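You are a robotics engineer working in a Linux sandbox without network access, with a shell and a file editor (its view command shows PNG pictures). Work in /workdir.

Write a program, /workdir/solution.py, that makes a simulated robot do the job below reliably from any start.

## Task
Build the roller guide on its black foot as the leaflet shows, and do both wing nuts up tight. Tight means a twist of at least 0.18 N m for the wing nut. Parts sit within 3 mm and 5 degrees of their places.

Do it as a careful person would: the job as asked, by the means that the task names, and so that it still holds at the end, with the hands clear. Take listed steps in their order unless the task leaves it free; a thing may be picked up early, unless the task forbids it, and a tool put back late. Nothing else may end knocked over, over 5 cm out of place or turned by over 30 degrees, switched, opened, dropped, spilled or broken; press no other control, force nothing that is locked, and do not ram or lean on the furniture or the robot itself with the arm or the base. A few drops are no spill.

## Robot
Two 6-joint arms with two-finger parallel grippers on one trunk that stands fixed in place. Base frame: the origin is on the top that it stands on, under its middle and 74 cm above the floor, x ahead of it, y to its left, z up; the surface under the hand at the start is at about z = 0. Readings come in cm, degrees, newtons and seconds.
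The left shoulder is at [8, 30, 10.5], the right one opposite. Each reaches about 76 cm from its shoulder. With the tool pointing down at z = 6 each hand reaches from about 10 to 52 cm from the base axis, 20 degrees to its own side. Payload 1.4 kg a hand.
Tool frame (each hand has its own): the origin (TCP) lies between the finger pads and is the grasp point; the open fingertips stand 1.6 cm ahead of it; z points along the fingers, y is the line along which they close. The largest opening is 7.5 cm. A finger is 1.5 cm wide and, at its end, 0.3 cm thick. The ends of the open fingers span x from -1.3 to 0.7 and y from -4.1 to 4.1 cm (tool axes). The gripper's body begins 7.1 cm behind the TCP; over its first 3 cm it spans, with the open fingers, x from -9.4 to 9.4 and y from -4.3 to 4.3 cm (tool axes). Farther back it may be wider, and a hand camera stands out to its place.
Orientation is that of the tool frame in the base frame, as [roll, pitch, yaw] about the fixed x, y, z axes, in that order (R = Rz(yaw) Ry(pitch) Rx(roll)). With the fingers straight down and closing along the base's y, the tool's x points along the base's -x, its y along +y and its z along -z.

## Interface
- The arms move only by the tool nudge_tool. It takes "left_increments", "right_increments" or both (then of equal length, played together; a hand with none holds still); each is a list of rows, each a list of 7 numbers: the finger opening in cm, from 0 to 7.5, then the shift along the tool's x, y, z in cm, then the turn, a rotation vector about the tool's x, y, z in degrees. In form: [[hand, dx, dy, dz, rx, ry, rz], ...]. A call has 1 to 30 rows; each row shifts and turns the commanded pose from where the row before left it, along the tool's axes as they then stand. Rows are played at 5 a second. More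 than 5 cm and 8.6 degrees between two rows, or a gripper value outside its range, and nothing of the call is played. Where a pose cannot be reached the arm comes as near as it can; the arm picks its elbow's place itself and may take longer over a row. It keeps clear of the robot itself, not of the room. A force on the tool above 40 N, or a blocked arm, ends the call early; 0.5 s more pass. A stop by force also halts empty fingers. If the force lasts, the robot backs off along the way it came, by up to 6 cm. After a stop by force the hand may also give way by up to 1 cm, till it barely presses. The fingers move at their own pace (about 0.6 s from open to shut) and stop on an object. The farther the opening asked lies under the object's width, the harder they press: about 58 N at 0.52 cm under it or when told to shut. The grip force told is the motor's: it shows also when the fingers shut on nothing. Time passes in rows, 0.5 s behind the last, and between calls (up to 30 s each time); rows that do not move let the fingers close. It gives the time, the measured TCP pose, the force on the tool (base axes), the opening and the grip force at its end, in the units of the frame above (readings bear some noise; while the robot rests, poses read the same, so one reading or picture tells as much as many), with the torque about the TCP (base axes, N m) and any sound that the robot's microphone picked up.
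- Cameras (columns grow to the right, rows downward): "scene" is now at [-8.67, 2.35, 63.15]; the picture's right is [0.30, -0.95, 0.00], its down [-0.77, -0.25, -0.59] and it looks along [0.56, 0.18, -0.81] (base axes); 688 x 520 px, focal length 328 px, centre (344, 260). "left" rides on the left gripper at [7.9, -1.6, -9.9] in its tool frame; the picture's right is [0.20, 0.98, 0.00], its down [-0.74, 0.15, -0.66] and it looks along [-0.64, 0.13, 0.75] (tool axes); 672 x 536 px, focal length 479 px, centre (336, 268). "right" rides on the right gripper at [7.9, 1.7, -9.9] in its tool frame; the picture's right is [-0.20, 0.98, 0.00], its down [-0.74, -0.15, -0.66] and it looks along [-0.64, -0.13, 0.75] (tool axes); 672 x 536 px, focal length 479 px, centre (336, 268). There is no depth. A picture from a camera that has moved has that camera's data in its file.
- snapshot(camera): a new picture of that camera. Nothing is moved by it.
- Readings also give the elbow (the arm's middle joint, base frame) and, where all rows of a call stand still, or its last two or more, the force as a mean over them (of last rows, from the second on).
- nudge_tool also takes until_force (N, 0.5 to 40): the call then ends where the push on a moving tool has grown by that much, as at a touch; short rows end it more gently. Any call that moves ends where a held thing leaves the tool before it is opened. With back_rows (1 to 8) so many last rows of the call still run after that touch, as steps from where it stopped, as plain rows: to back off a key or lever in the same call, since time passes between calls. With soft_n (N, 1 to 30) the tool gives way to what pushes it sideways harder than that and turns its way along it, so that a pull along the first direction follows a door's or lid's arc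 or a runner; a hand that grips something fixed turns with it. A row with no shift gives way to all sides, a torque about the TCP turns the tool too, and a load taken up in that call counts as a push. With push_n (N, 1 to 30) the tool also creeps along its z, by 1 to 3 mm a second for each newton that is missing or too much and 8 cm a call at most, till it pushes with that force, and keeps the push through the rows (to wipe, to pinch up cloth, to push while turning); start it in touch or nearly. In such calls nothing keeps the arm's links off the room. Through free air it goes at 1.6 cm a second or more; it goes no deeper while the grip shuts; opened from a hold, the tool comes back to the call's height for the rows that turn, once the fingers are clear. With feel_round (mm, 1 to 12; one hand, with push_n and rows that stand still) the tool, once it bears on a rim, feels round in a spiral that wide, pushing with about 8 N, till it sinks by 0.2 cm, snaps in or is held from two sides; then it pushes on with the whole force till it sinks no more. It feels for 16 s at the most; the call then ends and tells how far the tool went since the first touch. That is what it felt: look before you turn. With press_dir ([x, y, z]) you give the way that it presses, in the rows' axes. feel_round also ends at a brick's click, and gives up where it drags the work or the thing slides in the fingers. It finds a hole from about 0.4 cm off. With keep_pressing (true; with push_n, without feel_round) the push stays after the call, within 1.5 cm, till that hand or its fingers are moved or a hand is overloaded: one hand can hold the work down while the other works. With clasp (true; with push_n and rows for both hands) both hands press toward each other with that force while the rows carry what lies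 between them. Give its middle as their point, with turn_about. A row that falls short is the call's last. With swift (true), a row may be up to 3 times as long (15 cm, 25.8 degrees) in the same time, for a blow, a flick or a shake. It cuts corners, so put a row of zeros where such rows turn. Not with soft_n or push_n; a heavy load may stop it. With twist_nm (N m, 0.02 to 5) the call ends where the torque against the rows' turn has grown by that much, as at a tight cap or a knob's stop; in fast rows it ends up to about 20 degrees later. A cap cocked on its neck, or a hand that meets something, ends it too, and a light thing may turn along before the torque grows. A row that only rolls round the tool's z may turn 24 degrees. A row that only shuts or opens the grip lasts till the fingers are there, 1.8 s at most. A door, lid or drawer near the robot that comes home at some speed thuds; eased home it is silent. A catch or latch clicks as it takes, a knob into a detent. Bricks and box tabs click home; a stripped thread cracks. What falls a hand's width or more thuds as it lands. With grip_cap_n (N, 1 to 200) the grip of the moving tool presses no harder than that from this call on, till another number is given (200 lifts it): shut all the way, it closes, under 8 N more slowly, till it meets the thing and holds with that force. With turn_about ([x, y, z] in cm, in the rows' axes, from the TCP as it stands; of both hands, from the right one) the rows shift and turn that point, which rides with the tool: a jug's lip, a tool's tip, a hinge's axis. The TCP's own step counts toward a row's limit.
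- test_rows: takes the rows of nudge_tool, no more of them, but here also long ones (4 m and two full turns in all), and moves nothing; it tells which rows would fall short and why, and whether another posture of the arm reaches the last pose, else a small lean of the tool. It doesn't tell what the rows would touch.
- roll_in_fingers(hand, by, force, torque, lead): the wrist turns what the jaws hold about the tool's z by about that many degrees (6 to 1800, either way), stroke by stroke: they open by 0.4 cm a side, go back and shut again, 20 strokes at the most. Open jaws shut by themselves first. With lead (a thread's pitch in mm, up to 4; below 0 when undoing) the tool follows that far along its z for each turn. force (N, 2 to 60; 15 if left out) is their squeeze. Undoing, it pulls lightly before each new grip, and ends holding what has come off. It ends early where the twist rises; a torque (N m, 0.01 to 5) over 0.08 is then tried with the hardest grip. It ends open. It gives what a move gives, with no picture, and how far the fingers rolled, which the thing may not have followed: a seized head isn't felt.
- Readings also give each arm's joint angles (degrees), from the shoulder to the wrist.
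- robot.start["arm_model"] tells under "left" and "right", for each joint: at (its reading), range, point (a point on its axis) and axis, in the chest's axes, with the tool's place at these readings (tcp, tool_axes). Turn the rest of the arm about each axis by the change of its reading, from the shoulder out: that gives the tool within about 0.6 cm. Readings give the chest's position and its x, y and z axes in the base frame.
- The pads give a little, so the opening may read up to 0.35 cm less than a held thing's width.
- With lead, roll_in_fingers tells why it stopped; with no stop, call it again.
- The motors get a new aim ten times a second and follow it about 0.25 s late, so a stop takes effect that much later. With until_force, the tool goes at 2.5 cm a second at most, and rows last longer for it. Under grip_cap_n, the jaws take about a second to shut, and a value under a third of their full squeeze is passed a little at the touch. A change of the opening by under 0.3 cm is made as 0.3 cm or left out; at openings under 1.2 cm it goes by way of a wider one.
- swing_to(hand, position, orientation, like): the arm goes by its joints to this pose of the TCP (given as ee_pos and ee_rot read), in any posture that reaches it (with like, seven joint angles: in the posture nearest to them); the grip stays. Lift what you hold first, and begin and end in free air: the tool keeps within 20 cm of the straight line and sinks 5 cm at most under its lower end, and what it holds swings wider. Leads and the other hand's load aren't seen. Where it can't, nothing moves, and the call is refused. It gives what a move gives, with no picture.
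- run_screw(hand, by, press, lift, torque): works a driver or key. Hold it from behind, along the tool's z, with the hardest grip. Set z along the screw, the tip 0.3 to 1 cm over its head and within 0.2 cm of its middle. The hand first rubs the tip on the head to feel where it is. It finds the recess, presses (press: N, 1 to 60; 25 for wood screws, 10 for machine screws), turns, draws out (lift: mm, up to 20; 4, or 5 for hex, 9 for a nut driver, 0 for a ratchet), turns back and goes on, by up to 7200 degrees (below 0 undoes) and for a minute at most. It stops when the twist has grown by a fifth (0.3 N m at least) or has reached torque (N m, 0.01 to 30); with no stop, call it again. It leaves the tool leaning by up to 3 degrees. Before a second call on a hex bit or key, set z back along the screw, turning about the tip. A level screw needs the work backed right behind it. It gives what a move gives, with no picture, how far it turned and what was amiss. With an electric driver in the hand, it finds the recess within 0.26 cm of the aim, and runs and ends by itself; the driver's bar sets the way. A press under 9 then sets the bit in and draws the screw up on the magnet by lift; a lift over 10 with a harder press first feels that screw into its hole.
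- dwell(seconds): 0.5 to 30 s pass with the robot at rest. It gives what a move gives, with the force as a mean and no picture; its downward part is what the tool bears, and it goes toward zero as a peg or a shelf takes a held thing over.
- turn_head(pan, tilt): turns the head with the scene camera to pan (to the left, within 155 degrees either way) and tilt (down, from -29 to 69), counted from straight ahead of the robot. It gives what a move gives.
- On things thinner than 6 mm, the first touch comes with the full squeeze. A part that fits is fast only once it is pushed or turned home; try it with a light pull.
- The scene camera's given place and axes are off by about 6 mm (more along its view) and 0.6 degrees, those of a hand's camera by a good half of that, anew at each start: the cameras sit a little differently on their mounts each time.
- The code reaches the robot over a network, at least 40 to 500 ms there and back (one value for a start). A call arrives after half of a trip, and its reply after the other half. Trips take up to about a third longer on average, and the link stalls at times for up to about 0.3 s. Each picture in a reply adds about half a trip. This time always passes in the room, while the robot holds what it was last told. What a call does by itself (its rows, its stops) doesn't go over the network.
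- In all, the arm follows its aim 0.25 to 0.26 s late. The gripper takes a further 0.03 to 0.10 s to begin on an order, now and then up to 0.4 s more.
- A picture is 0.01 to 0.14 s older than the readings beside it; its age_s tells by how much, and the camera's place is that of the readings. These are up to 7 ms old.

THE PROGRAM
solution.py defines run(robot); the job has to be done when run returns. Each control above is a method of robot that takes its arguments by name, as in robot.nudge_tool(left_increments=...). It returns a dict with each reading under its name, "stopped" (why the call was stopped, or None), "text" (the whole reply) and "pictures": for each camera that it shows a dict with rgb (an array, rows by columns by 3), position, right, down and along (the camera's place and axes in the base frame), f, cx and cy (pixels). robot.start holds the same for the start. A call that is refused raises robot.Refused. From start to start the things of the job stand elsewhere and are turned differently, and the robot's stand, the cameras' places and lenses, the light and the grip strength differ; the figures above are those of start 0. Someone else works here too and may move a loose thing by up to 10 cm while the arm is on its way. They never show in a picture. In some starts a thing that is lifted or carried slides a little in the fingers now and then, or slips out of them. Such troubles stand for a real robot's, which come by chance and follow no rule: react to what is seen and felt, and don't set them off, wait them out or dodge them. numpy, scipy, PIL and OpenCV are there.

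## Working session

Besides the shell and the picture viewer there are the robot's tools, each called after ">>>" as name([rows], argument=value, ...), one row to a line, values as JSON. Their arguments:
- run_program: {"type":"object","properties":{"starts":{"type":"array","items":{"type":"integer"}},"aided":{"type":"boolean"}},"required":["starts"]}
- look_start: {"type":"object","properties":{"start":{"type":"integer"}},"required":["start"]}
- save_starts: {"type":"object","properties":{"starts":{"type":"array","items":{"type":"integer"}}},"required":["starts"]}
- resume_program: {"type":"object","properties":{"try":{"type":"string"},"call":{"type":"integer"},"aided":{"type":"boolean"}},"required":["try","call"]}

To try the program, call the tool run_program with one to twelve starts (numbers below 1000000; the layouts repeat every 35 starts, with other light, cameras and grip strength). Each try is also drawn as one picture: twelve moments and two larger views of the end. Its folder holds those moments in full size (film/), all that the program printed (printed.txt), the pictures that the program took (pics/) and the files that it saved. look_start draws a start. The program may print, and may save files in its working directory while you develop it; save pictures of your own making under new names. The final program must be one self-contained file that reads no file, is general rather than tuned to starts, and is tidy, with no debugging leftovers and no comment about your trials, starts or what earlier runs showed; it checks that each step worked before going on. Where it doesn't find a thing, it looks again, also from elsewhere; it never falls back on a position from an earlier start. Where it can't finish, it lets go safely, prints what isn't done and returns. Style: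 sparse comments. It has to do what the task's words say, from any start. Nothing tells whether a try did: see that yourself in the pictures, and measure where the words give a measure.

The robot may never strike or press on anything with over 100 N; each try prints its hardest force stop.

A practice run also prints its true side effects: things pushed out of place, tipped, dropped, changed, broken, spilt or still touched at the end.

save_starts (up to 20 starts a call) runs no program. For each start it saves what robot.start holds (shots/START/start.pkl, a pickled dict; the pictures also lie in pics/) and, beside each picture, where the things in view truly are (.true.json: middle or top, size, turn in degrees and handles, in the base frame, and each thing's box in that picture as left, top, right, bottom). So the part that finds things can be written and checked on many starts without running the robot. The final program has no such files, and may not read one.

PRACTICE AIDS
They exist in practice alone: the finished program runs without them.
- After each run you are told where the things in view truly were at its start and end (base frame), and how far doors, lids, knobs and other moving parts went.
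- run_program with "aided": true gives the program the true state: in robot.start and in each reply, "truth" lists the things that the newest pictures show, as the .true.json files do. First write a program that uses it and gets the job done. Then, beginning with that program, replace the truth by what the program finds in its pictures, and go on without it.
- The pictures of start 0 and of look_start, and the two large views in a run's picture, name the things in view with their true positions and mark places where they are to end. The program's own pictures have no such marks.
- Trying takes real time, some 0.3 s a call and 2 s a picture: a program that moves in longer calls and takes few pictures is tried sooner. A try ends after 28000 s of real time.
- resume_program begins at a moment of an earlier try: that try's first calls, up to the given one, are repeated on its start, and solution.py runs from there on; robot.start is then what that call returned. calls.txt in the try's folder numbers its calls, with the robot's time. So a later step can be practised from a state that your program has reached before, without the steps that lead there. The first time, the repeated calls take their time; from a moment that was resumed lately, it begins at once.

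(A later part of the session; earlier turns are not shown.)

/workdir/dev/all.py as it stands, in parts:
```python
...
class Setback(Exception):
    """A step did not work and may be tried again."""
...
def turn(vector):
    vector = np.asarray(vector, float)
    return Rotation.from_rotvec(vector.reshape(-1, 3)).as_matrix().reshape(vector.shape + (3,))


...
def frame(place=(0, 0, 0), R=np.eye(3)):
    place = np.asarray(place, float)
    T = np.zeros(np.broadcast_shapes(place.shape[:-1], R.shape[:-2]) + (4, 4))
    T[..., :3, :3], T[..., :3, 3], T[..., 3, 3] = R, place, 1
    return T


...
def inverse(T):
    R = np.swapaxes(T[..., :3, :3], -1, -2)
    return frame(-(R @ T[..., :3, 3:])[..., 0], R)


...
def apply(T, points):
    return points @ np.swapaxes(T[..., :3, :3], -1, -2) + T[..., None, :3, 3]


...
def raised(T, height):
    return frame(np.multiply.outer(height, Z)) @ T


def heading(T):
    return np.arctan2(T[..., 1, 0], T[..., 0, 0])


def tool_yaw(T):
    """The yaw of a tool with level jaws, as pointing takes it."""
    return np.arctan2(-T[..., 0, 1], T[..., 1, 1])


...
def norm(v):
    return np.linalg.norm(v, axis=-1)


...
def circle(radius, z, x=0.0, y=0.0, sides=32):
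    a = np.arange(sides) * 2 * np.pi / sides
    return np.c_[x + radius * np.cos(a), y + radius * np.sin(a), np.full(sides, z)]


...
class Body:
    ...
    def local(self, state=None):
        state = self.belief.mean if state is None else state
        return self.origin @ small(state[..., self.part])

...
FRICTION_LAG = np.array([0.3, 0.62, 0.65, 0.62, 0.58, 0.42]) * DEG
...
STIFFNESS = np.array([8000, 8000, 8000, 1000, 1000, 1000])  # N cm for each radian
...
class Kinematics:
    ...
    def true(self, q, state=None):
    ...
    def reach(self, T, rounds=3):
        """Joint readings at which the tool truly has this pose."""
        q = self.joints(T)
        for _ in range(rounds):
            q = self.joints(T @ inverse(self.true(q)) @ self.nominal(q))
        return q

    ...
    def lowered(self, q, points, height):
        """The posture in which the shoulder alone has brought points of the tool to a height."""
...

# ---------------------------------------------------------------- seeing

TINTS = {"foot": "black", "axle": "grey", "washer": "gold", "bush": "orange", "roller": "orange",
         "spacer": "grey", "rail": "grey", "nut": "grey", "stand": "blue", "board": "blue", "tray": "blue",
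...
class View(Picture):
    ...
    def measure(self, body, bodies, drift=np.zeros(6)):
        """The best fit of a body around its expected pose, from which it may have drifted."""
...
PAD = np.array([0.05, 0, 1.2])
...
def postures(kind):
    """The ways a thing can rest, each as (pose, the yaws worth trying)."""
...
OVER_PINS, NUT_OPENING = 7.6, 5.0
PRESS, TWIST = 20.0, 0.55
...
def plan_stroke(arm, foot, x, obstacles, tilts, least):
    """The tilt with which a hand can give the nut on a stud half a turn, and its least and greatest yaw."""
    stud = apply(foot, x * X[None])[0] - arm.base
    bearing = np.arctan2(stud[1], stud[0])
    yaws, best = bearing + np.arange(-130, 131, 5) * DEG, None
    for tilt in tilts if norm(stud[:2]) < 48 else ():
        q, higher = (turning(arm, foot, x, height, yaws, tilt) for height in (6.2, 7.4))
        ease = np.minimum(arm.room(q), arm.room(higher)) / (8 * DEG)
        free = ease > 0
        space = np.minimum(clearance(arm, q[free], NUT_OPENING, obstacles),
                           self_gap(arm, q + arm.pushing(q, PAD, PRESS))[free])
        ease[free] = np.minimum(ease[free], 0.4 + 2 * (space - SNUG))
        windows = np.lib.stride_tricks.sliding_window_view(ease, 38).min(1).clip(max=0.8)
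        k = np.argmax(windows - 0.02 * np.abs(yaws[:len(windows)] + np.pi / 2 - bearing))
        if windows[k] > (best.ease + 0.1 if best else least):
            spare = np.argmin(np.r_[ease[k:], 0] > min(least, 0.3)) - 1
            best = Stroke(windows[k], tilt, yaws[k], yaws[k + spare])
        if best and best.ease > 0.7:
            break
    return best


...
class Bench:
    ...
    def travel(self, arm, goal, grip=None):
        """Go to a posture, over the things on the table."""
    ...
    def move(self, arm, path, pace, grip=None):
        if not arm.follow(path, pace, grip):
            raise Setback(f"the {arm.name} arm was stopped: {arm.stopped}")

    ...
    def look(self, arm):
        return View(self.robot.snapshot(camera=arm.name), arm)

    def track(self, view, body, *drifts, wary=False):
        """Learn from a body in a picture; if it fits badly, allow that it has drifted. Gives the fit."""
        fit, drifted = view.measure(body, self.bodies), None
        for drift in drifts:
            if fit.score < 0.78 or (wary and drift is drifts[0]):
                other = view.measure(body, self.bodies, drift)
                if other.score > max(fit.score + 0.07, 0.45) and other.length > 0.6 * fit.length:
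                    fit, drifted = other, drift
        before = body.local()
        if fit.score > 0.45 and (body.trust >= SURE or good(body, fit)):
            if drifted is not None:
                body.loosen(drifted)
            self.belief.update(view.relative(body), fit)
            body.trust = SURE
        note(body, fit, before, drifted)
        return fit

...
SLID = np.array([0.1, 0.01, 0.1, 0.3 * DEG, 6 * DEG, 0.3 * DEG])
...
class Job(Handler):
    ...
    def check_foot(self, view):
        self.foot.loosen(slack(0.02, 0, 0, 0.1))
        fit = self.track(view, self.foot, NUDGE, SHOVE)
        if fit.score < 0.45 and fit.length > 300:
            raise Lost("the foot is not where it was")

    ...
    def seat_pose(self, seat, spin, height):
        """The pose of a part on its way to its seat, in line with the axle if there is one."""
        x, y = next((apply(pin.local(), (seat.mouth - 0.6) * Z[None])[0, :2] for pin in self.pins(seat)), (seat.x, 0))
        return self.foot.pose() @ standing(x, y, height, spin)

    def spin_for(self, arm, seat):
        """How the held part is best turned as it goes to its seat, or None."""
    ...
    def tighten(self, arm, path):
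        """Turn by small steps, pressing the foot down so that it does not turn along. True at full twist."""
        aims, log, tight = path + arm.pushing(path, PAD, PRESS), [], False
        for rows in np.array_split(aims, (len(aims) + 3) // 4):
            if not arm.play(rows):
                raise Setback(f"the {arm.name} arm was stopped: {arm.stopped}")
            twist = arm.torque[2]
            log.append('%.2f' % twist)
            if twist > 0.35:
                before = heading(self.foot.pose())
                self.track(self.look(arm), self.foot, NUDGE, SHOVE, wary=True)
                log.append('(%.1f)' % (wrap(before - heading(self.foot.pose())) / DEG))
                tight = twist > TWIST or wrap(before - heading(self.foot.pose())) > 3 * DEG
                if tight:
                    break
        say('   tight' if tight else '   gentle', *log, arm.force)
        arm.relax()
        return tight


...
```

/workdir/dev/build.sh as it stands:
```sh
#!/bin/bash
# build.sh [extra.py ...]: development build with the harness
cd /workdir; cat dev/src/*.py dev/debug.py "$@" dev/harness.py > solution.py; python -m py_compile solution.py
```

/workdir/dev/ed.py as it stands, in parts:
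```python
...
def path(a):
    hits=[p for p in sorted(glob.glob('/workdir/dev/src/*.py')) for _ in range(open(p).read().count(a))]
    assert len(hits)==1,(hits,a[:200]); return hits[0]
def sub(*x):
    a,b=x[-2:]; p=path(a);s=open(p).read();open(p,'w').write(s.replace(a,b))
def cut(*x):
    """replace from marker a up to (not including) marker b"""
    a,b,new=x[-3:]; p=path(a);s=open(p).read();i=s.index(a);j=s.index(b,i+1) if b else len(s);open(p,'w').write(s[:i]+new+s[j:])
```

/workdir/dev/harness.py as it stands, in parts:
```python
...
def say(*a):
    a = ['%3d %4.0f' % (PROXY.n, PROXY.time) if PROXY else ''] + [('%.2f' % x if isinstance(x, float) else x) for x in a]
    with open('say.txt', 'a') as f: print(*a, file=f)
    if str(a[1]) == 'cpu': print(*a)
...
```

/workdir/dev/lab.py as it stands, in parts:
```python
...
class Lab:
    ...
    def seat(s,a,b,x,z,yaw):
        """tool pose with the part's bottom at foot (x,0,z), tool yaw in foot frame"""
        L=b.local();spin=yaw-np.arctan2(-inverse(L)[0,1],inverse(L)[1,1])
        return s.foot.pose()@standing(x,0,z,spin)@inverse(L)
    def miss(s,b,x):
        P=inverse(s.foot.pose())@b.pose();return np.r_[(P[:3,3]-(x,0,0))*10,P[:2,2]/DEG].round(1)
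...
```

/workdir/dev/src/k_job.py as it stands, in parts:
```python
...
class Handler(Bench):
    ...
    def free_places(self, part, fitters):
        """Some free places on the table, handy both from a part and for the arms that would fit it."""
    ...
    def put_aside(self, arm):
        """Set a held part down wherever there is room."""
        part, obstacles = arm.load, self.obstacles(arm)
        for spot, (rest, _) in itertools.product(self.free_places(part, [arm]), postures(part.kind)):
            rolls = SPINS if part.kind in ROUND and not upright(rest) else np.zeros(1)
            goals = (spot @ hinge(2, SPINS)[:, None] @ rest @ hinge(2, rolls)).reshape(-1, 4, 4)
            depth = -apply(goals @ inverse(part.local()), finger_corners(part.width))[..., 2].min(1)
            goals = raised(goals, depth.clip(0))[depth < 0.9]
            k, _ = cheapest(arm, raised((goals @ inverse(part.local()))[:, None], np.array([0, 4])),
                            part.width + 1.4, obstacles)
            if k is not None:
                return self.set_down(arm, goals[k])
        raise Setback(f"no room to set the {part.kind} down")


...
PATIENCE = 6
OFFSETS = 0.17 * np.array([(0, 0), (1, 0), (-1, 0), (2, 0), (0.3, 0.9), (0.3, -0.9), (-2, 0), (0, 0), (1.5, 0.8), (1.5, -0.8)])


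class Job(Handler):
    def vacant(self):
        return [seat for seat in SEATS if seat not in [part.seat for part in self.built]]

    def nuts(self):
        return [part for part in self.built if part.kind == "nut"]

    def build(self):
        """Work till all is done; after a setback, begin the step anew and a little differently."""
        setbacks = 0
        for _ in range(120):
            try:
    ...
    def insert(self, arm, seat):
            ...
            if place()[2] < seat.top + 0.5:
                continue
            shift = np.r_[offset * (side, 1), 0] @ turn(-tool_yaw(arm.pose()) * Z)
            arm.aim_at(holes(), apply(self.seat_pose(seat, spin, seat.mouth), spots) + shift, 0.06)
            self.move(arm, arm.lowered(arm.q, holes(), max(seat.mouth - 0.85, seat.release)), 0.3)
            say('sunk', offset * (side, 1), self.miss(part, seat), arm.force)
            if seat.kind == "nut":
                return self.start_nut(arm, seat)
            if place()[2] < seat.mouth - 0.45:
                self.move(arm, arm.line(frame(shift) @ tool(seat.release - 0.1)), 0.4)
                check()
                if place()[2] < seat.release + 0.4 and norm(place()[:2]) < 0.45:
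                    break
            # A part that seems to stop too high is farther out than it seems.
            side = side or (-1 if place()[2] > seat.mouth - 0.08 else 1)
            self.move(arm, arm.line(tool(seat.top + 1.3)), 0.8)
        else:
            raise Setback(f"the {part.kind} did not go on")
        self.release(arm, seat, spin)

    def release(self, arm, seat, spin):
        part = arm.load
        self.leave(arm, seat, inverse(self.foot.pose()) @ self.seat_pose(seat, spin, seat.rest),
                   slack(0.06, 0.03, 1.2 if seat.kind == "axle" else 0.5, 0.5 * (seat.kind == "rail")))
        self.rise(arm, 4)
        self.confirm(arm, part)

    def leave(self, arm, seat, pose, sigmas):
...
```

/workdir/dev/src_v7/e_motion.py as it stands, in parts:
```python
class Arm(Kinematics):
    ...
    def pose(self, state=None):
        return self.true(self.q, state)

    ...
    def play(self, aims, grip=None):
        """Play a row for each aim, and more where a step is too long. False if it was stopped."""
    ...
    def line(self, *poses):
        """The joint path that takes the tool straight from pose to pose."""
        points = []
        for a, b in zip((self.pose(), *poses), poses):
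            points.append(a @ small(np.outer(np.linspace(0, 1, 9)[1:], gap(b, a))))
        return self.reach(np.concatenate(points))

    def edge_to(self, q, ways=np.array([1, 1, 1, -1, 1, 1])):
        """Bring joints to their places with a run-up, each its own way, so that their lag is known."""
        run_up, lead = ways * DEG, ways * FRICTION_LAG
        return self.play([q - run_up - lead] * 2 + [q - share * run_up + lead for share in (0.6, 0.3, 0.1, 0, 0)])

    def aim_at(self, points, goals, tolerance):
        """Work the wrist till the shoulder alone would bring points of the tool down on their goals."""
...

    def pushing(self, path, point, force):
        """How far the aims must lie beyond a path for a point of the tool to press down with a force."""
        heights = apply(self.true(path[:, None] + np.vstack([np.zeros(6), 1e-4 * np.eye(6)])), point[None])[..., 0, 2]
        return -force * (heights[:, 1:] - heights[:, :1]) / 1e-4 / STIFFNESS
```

```bash
cd /workdir; cat > /tmp/e4.py <<'EOF'
from ed import *
cut('    def pushing(self, path, point, force):','\n\n# ---------------------------------------------------------------- seeing' if 0 else None,'') if 0 else None
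p='/workdir/dev/src/e_motion.py'
s=open(p).read()
a=s.index('    def pushing(')
s=s[:a]+'''    def pushing(self, path, point, force):
        """How far the aims must lie beyond a path for a point of the tool to push with a force."""
        places = apply(self.true(path[:, None] + np.vstack([np.zeros(6), 1e-4 * np.eye(6)])), point[None])[..., 0, :]
        return ((places[:, 1:] - places[:, :1]) @ force[..., None])[..., 0] / 1e-4 / STIFFNESS

    def stir(self, point, down, sideways):
        """Press a point of the tool down while a sideways force goes round once."""
        forces = np.vstack([circle(sideways, -down, sides=8)[np.arange(10) % 8], -down * Z, -down * Z])
        self.play(self.q + FRICTION_LAG * np.eye(6)[1] + self.pushing(self.q[None], point, forces))


'''
open(p,'w').write(s)
sub('arm.pushing(q, PAD, PRESS)','arm.pushing(q, PAD, -PRESS * Z)')
sub('arm.pushing(path, PAD, PRESS)','arm.pushing(path, PAD, -PRESS * Z)')
EOF
cd /tmp; cat ed.py; python e4.py; cd /workdir; cat > dev/x12.py <<'EOF'
_insert = Job.insert
def _ins(self, arm, seat):
    part, spin = arm.load, self.spin_for(arm, seat)
    holes = lambda: apply(part.local(), spots)
    place = lambda: (inverse(self.seat_pose(seat, spin, 0)) @ part.pose())[:3, 3]
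    tool = lambda height: self.seat_pose(seat, spin, height) @ inverse(part.local())
    def check():
        view = self.look(arm)
        self.track(view, part, SLID, wary=True)
        self.check_foot(view)
    def fl():
        W = turn((heading(self.seat_pose(seat, spin, 0)) - tool_yaw(arm.pose())) * Z)
        return ' '.join('%.1f' % x for x in 10 * W @ place())
    spots = np.zeros((1, 3))
    self.travel(arm, arm.reach(tool(max(seat.top + 1.8, OVER_PINS))))
    trials = [(0, 0, 3), (.3, 0, 3), (-.3, 0, 3), (0, .3, 3), (0, -.3, 3), (.3, 0, 1.5), (-.3, 0, 1.5), (0, .3, 1.5), (0, -.3, 1.5), (.2, .1, 5), (-.2, -.1, 5)]
    for a, b, down in trials:
        check()
        if place()[2] > seat.top + 4:
            self.move(arm, arm.line(tool(seat.top + 3)), 1.5)
        arm.edge_to(arm.lowered(arm.reach(tool(seat.mouth)), holes(), seat.top + 1.3))
        check()
        shift = np.r_[a, b, 0] @ turn(-tool_yaw(arm.pose()) * Z)
        arm.aim_at(holes(), apply(self.seat_pose(seat, spin, seat.mouth), spots) + shift, 0.08)
        self.move(arm, arm.lowered(arm.q, holes(), max(seat.mouth - 0.6, seat.release)), 0.3)
        log = [fl()]
        for side in (1.2, 1.8, 2.4, 3.0, 3.6):
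            if place()[2] < seat.mouth - 0.5: break
            arm.stir(holes()[0], down, side)
            log.append(fl())
        say('TRIAL', a, b, down, ' | '.join(log))
        self.move(arm, arm.line(tool(seat.top + 1.3)), 0.8)
    raise KeyboardInterrupt
Job.insert = _ins
_build = Job.build
def _b(self):
    try: _build(self)
    except KeyboardInterrupt: pass
Job.build = _b
Job.stand_clear = lambda self: None
EOF
dev/build.sh dev/x12.py
```

```text
import glob
def path(a):
    hits=[p for p in sorted(glob.glob('/workdir/dev/src/*.py')) for _ in range(open(p).read().count(a))]
    assert len(hits)==1,(hits,a[:200]); return hits[0]
def sub(*x):
    a,b=x[-2:]; p=path(a);s=open(p).read();open(p,'w').write(s.replace(a,b))
def cut(*x):
    """replace from marker a up to (not including) marker b"""
    a,b,new=x[-3:]; p=path(a);s=open(p).read();i=s.index(a);j=s.index(b,i+1) if b else len(s);open(p,'w').write(s[:i]+new+s[j:])
```

>>> run_program(starts=[28,50,52], aided=true)

```text
start 28: the program ran to its end; ended at 378 s after 159 calls; force stops 0; side effects: rg axle3 is still touched; picture: runs/034_start28/film.png
truly, at the start (base frame, cm): guide foot middle [49.7, 14.1, 3.4], turned -53.0 degrees; steel axle middle [70.7, 26.8, 3.1], turned -137.0 degrees; thrust washer middle [58.8, 41.0, 1.9], turned -152.0 degrees; bronze bush middle [39.9, 11.3, 1.4], turned -151.0 degrees; guide roller middle [41.3, 27.3, 1.3], turned 34.0 degrees; steel axle middle [67.4, 23.7, 3.1], turned -137.0 degrees; thrust washer middle [54.4, 38.7, 1.9], turned -152.0 degrees; bronze bush middle [65.9, 31.9, 1.4], turned 146.0 degrees; guide roller middle [20.3, 2.0, 1.3], turned 54.0 degrees; steel axle middle [64.1, 20.6, 3.1], turned -137.0 degrees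; thrust washer middle [49.9, 36.3, 1.9], turned -152.0 degrees; bronze bush middle [36.0, 45.6, 1.4], turned -26.0 degrees; guide roller middle [45.9, 5.5, 1.3], turned -147.0 degrees; top rail middle [37.9, -19.0, 0.6], turned 2.0 degrees; spacer middle [26.8, 18.2, 1.6], turned -45.0 degrees; spacer middle [15.8, -21.9, 1.6], turned -154.0 degrees
truly, at the end (base frame, cm): guide foot middle [47.1, 15.7, 3.4], turned -57.0 degrees; steel axle middle [70.6, 26.7, 3.1], turned -138.0 degrees; bronze bush middle [39.9, 11.3, 1.4], turned -151.0 degrees; guide roller middle [41.3, 27.3, 1.3], turned 34.0 degrees; steel axle middle [67.2, 23.7, 3.1], turned -138.0 degrees; guide roller middle [20.3, 2.0, 1.3], turned 54.0 degrees; steel axle middle [49.2, 12.7, 5.1], turned -145.0 degrees; guide roller middle [45.9, 5.5, 1.3], turned -147.0 degrees; top rail middle [37.9, -19.0, 0.6], turned 2.0 degrees; spacer middle [26.8, 18.2, 1.6], turned -45.0 degrees; spacer middle [15.8, -21.9, 1.6], turned -154.0 degrees; wing nut middle [30.1, 11.4, 0.9], turned -102.0 degrees; wing nut middle [41.0, -4.6, 0.9], turned -91.0 degrees; axle stand middle [67.2, 23.7, 1.1], turned -138.0 degrees; roller guide leaflet middle [66.0, -2.8, 13.3], turned -133.0 degrees; spacer board middle [27.9, -1.1, 0.9], turned -135.0 degrees
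Not done: fit a axle, fit a axle, fit a axle, fit a washer, fit a washer, fit a washer, fit a bush, fit a bush, fit a bush, fit a roller, fit a roller, fit a roller, fit a spacer, fit a spacer, fit a rail, fit a nut, fit a nut
159  378 cpu 18.51

start 50: the program ran to its end; ended at 313 s after 150 calls; force stops 0; side effects: rg axle3 is still touched; picture: runs/034_start50/film.png
truly, at the start (base frame, cm): guide foot middle [35.4, 27.8, 3.4], turned -163.0 degrees; steel axle middle [45.3, 52.2, 3.1], turned -98.0 degrees; thrust washer middle [26.9, 52.5, 1.9], turned -96.0 degrees; bronze bush middle [45.8, 37.2, 1.4], turned -87.0 degrees; guide roller middle [36.8, -27.1, 1.3], turned -21.0 degrees; steel axle middle [44.6, 47.8, 3.1], turned -98.0 degrees; thrust washer middle [26.4, 47.5, 1.9], turned -96.0 degrees; bronze bush middle [17.9, 33.9, 1.4], turned -20.0 degrees; guide roller middle [20.4, 14.5, 1.3], turned 121.0 degrees; steel axle middle [44.0, 43.3, 3.1], turned -98.0 degrees; thrust washer middle [25.9, 42.5, 1.9], turned -96.0 degrees; bronze bush middle [47.8, 57.8, 1.4], turned 158.0 degrees; guide roller middle [26.2, -5.0, 1.3], turned 125.0 degrees; top rail middle [23.8, 5.5, 0.6], turned -7.0 degrees; spacer middle [42.8, 16.1, 1.6], turned 60.0 degrees; spacer middle [39.2, -2.9, 2.4], turned -140.0 degrees
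truly, at the end (base frame, cm): guide foot middle [37.4, 28.9, 3.4], turned -161.0 degrees; steel axle middle [45.3, 52.2, 3.1], turned -99.0 degrees; bronze bush middle [45.8, 37.2, 1.4], turned -87.0 degrees; guide roller middle [36.8, -27.1, 1.3], turned -21.0 degrees; steel axle middle [44.6, 47.8, 3.1], turned -99.0 degrees; guide roller middle [20.4, 14.5, 1.3], turned 121.0 degrees; steel axle middle [41.2, 30.3, 5.4], turned -100.0 degrees; bronze bush middle [47.8, 57.8, 1.4], turned 158.0 degrees; guide roller middle [26.2, -5.0, 1.3], turned 125.0 degrees; top rail middle [23.8, 5.5, 0.6], turned -7.0 degrees; spacer middle [42.8, 16.1, 1.6], turned 60.0 degrees; spacer middle [39.2, -2.9, 2.4], turned -140.0 degrees; wing nut middle [12.3, -2.1, 0.9], turned 36.0 degrees; wing nut middle [48.2, 15.0, 0.9], turned -134.0 degrees; axle stand middle [44.6, 47.8, 1.1], turned -99.0 degrees; roller guide leaflet middle [64.5, 20.8, 13.3], turned -81.0 degrees
Not done: fit a axle, fit a axle, fit a axle, fit a washer, fit a washer, fit a washer, fit a bush, fit a bush, fit a bush, fit a roller, fit a roller, fit a roller, fit a spacer, fit a spacer, fit a rail, fit a nut, fit a nut
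150  313 cpu 19.46

start 52: the program ran to its end; ended at 367 s after 157 calls; force stops 0; side effects: rg axle2 is still touched; picture: runs/034_start52/film.png
truly, at the start (base frame, cm): guide foot middle [12.6, 10.0, 3.4], turned -81.0 degrees; thrust washer middle [21.5, 52.6, 1.9], turned -119.0 degrees; bronze bush middle [54.1, 55.0, 1.4], turned -106.0 degrees; guide roller middle [44.4, 11.3, 1.3], turned -77.0 degrees; thrust washer middle [19.1, 48.2, 1.9], turned -119.0 degrees; bronze bush middle [34.1, 19.9, 1.4], turned -108.0 degrees; guide roller middle [28.0, 13.1, 1.3], turned -18.0 degrees; steel axle middle [43.5, 45.8, 3.1], turned -111.0 degrees; bronze bush middle [25.4, 25.5, 1.4], turned -85.0 degrees; guide roller middle [21.6, -22.2, 1.3], turned 21.0 degrees; top rail middle [55.3, -15.6, 0.6], turned -173.0 degrees; spacer middle [27.9, 20.2, 1.6], turned -125.0 degrees; spacer middle [29.2, 28.4, 1.6], turned 34.0 degrees; wing nut middle [44.5, 20.2, 0.9], turned 106.0 degrees; wing nut middle [39.2, 17.4, 0.9], turned 35.0 degrees; axle stand middle [45.1, 50.0, 1.1], turned -111.0 degrees
truly, at the end (base frame, cm): guide foot middle [13.9, 9.8, 3.4], turned -75.0 degrees; guide roller middle [44.4, 11.3, 1.3], turned -77.0 degrees; steel axle middle [14.8, 6.3, 5.5], turned 150.0 degrees; bronze bush middle [25.4, 25.5, 1.4], turned -85.0 degrees; guide roller middle [21.6, -22.2, 1.3], turned 21.0 degrees; top rail middle [55.3, -15.6, 0.6], turned -173.0 degrees; spacer board middle [35.5, -1.0, 0.9], turned -90.0 degrees; bush board middle [21.8, 46.8, 1.0], turned -119.0 degrees
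Not done: fit a axle, fit a axle, fit a axle, fit a washer, fit a washer, fit a washer, fit a bush, fit a bush, fit a bush, fit a roller, fit a roller, fit a roller, fit a spacer, fit a spacer, fit a rail, fit a nut, fit a nut
157  367 cpu 18.62
```

```bash
cd /workdir; for s in 28 50 52; do echo $s; grep TRIAL runs/034_start$s/say.txt | cut -c16-; done
```

```text
28
0 0 3 -0.5 -0.6 15.0 | -0.9 -1.2 14.1 | 0.3 -0.9 8.8
0.30 0 3 2.6 0.1 14.5 | -0.5 -0.5 5.5
-0.30 0 3 -3.2 -0.8 14.8 | -3.7 -0.9 14.3 | -2.5 -0.4 14.2 | 0.4 -0.8 12.5 | -8.1 0.4 2.7
0 0.30 3 -1.3 2.2 14.7 | -1.9 1.9 14.2 | -1.5 2.5 14.2 | 0.1 -0.2 9.2
0 -0.30 3 -1.1 -3.6 14.8 | -1.4 -3.7 14.3 | -0.8 -3.4 14.3 | -9.1 -0.8 2.8
0.30 0 1.50 1.8 -0.0 13.6 | 1.2 -0.0 9.9
-0.30 0 1.50 -3.1 -1.5 14.9 | -2.3 -2.7 14.6 | -0.3 -1.6 14.8 | 3.0 4.4 14.8 | 7.3 12.3 14.8 | 11.5 20.9 14.9
0 0.30 1.50 -0.2 2.2 14.9 | 0.1 2.9 14.7 | 0.7 0.4 13.0 | -1.9 0.0 7.8
0 -0.30 1.50 -1.0 -3.1 14.9 | -0.0 -2.9 14.7 | 2.4 -2.1 14.7 | 6.6 1.3 14.6 | 11.5 8.8 14.9 | 15.8 17.2 15.0
0.20 0.10 5 1.3 0.8 14.5 | -1.6 -1.7 2.5
-0.20 -0.10 5 -3.0 -1.3 14.8 | -3.9 -1.5 13.9 | -3.7 -1.3 13.9 | -2.5 -2.4 14.1 | -3.6 -2.4 3.3
50
0 0 3 0.2 -0.0 10.9
0.30 0 3 0.1 -0.0 10.2
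-0.30 0 3 -3.4 -0.6 14.9 | -3.3 -0.0 14.8 | -2.9 -1.1 15.0 | -0.3 -0.6 12.0 | -2.6 0.9 5.7
0 0.30 3 -1.1 2.6 15.2 | -0.9 2.9 15.2 | 0.7 1.9 15.2 | -0.4 0.6 10.3
0 -0.30 3 0.2 -2.4 15.2 | 0.0 -2.5 15.3 | 2.1 -1.8 15.3 | 8.9 -3.6 15.4 | 14.5 -9.4 15.3 | 32.4 -18.4 15.5
0.30 0 1.50 2.1 -0.2 15.3 | 2.2 -0.2 15.4 | 5.8 -1.0 15.3 | 13.3 -2.1 15.5 | 16.3 -2.3 15.8 | 23.8 -5.2 15.7
-0.30 0 1.50 -3.3 -0.3 15.0 | -3.1 -0.8 15.1 | 0.2 -0.8 13.8 | -0.1 -1.2 9.9
0 0.30 1.50 0.1 3.1 15.0 | 0.1 2.8 15.1 | 5.7 -0.2 15.1 | 14.5 -2.0 15.3 | 20.1 -2.5 15.6 | 26.8 -8.4 15.6
0 -0.30 1.50 -1.2 -3.2 14.9 | 1.7 -4.0 15.3 | 0.7 -2.0 14.5 | -0.1 -1.5 14.0 | -0.8 -1.8 9.6
0.20 0.10 5 0.8 1.6 15.2 | 0.4 0.8 14.9 | 0.8 1.9 15.1 | 3.7 1.2 15.0 | 13.5 -2.8 15.0 | 17.4 -4.6 15.3
-0.20 -0.10 5 -3.4 -1.5 15.2 | -2.9 -0.7 14.7 | -2.8 -0.4 14.8 | -1.7 -1.8 14.9 | -6.1 0.7 4.6
52
0 0 3 -1.2 -0.4 15.6 | -1.2 -0.8 15.7 | -1.1 -0.1 15.8 | 0.1 1.0 14.4 | 0.1 2.4 9.9
0.30 0 3 0.4 -0.2 9.6
-0.30 0 3 -3.1 0.8 15.3 | -3.1 1.1 15.4 | -3.1 1.5 15.4 | -2.1 3.2 15.6 | 5.8 12.7 15.6 | 11.3 18.7 15.6
0 0.30 3 0.3 3.6 15.3 | 0.6 3.7 15.4 | 1.4 3.2 15.5 | 1.9 4.1 15.6 | 0.9 10.1 15.5 | -6.8 18.4 15.5
0 -0.30 3 -0.6 -2.6 15.1 | -0.5 -2.6 15.2 | 0.7 -1.1 14.0 | -1.2 0.2 9.8
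0.30 0 1.50 2.9 -0.3 15.4 | 3.7 0.6 14.5 | 3.8 0.8 12.2 | 3.7 -0.1 9.4
-0.30 0 1.50 -3.5 0.1 15.8 | -3.4 0.2 16.0 | -8.2 2.6 16.1 | -11.4 5.4 16.0 | -27.2 3.0 15.4 | -32.7 9.1 14.8
0 0.30 1.50 -1.2 2.6 15.0 | 0.1 3.1 15.2 | 3.7 8.6 15.2 | 6.0 16.2 15.3 | 4.4 25.2 15.5 | 6.9 35.3 15.5
0 -0.30 1.50 -1.5 -3.1 15.3 | 2.6 -2.4 15.6 | 8.8 0.0 15.6 | 16.3 2.2 15.5 | 22.0 3.7 15.6 | 24.6 11.9 15.8
0.20 0.10 5 1.2 1.6 15.4 | 1.0 2.0 15.3 | 1.0 2.0 15.4 | 1.7 1.2 15.5 | 1.6 1.3 15.4 | -1.1 3.9 9.7
-0.20 -0.10 5 -2.5 -1.7 15.6 | -2.6 -1.9 15.6 | -2.5 -1.7 15.6 | -0.5 -0.6 11.0
```

```bash
cd /workdir; cat > /tmp/e5.py <<'EOF'
from ed import *
cut('    def stir(self, point, down, sideways):',None,'''    def stir(self, q, point, sideways):
        """Press a point of the tool lightly down while a sideways force goes round once."""
        forces = np.vstack([circle(sideways, 0, sides=8)[np.arange(10) % 8], np.zeros((2, 3))]) - 3 * Z
        self.play(q + FRICTION_LAG * np.eye(6)[1] + self.pushing(q[None], point, forces))


''')
cut('''            if place()[2] < seat.mouth - 0.45:
''','''        else:
            raise Setback(f"the {part.kind} did not go on")''','''            # A part that seems to stop too high is farther out than it seems.
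            side, touch = side or (-1 if place()[2] > seat.mouth - 0.08 else 1), arm.q
            for sideways in STIRS:
                if not entered():
                    arm.stir(arm.lowered(touch, holes(), part.pose()[2, 3]), holes().mean(0), sideways)
                    say('   stirred', sideways, self.miss(part, seat))
            if entered():
                shift = (part.pose() - self.seat_pose(seat, spin, 0))[:3, 3] * (1, 1, 0)
                self.move(arm, arm.line(frame(shift) @ tool(seat.release - 0.1)), 0.4)
                check()
                if place()[2] < seat.release + 0.4 and (seat.kind == "axle" or norm(place()[:2]) < 0.55):
                    break
            self.move(arm, arm.line(raised(arm.pose(), seat.top + 0.5 - place()[2]), tool(seat.top + 1.3)), 0.8)
''')
sub('''        def check():
            view = self.look(arm)
            self.check_load''','''        def entered():
            return place()[2] < seat.mouth - 0.45

        def check():
            view = self.look(arm)
            self.check_load''')
cut('OFFSETS = 0.17','\n\n\nclass Job','''OFFSETS = np.array([(0, 0), (0.2, 0), (-0.2, 0), (0.4, 0), (0.05, 0.2), (0.05, -0.2), (-0.4, 0), (0, 0)])
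STIRS = (1.3, 1.8, 2.2, 2.5, 2.8, 2.0)''')
sub('''        for drift in drifts:
            if fit.score < 0.78 or (wary and drift is drifts[0]):
                other = view.measure(body, self.bodies, drift)
                if other.score > max(fit.score + 0.07, 0.45) and''','''        for rank, drift in enumerate(drifts, 1):
            if fit.score < 0.78 or (wary and rank == 1):
                other = view.measure(body, self.bodies, drift)
                if other.score > max(fit.score + 0.07 * rank, 0.45) and''')
sub('''        for spot, (rest, _) in itertools.product(self.free_places(part, [arm]), postures(part.kind)):''','''        for spot, rest in itertools.product(self.free_places(part, [arm]), (np.eye(4), postures(part.kind)[-1][0])):''')
EOF
cd /tmp; python e5.py; cd /workdir; sed -n '/def insert/,/def release/p' dev/src/k_job.py
```

```text
    def insert(self, arm, seat):
        part, spin = arm.load, self.spin_for(arm, seat)
        part.failures += 1
        if spin is None or part.failures > 4:
            self.put_aside(arm)
            raise Setback(f"the {part.kind} has to be taken anew")

        def holes():
            return apply(part.local(), spots)

        def place():
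            return (inverse(self.seat_pose(seat, spin, 0)) @ part.pose())[:3, 3]

        def tool(height):
            return self.seat_pose(seat, spin, height) @ inverse(part.local())

        def entered():
            return place()[2] < seat.mouth - 0.45

        def check():
            view = self.look(arm)
            self.check_load(arm, view)
            self.check_foot(view)
            for pin in self.pins(seat):
                self.track(view, pin)
            say('   miss', self.miss(part, seat))
            if lean(part.pose()) > 14 * DEG:
                raise Setback(f"the {part.kind} has turned in the fingers")

        spots, side = np.outer(STUDS if seat.kind == "rail" else (0,), X), 0
        for pin in self.pins(seat):
            pin.loosen(slack(0.01, 0, 0.8))
        self.travel(arm, arm.reach(tool(max(seat.top + 1.8, OVER_PINS))))
        for offset in OFFSETS:
            check()
            if place()[2] > seat.top + 4:
                self.move(arm, arm.line(tool(seat.top + 3)), 1.5)
            arm.edge_to(arm.lowered(arm.reach(tool(seat.mouth)), holes(), seat.top + 1.3))
            check()
            if place()[2] < seat.top + 0.5:
                continue
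            shift = np.r_[offset * (side, 1), 0] @ turn(-tool_yaw(arm.pose()) * Z)
            arm.aim_at(holes(), apply(self.seat_pose(seat, spin, seat.mouth), spots) + shift, 0.06)
            self.move(arm, arm.lowered(arm.q, holes(), max(seat.mouth - 0.85, seat.release)), 0.3)
            say('sunk', offset * (side, 1), self.miss(part, seat), arm.force)
            if seat.kind == "nut":
                return self.start_nut(arm, seat)
            # A part that seems to stop too high is farther out than it seems.
            side, touch = side or (-1 if place()[2] > seat.mouth - 0.08 else 1), arm.q
            for sideways in STIRS:
                if not entered():
                    arm.stir(arm.lowered(touch, holes(), part.pose()[2, 3]), holes().mean(0), sideways)
                    say('   stirred', sideways, self.miss(part, seat))
            if entered():
                shift = (part.pose() - self.seat_pose(seat, spin, 0))[:3, 3] * (1, 1, 0)
                self.move(arm, arm.line(frame(shift) @ tool(seat.release - 0.1)), 0.4)
                check()
                if place()[2] < seat.release + 0.4 and (seat.kind == "axle" or norm(place()[:2]) < 0.55):
                    break
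            self.move(arm, arm.line(raised(arm.pose(), seat.top + 0.5 - place()[2]), tool(seat.top + 1.3)), 0.8)
        else:
            raise Setback(f"the {part.kind} did not go on")
        self.release(arm, seat, spin)

    def release(self, arm, seat, spin):
```

```bash
cd /workdir; cat > /tmp/e6.py <<'EOF'
from ed import *
sub('''                    say('   stirred', sideways, self.miss(part, seat))
            if entered():
                shift = (part.pose() - self.seat_pose(seat, spin, 0))[:3, 3] * (1, 1, 0)
''','''                    shift = (part.pose() - self.seat_pose(seat, spin, 0))[:3, 3] * (1, 1, 0)
                    say('   stirred', sideways, self.miss(part, seat))
            if entered():
''')
EOF
cd /tmp; python e6.py; cd /workdir; export OMP_NUM_THREADS=1
dev/build.sh; (timeout 550 python dev/dry.py 28 > /tmp/d1.txt 2>&1 & timeout 550 python dev/dry.py 11 > /tmp/d2.txt 2>&1; wait); cat /tmp/d1.txt /tmp/d2.txt; python -m pyflakes solution.py 2>&1 | head; rm -rf dev/src_v7; cp -r dev/src dev/src_v7
```

```text
28 | done | 30s sim 1268 calls 500 pics 180 asks 4 relays 2 | slide [49.7 14.1] [40.69 18.58] -30.00 left cost 0.7 tilt 15
11 | done | 26s sim 1264 calls 478 pics 173 asks 7 relays 1
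python3.13: No module named pyflakes
```

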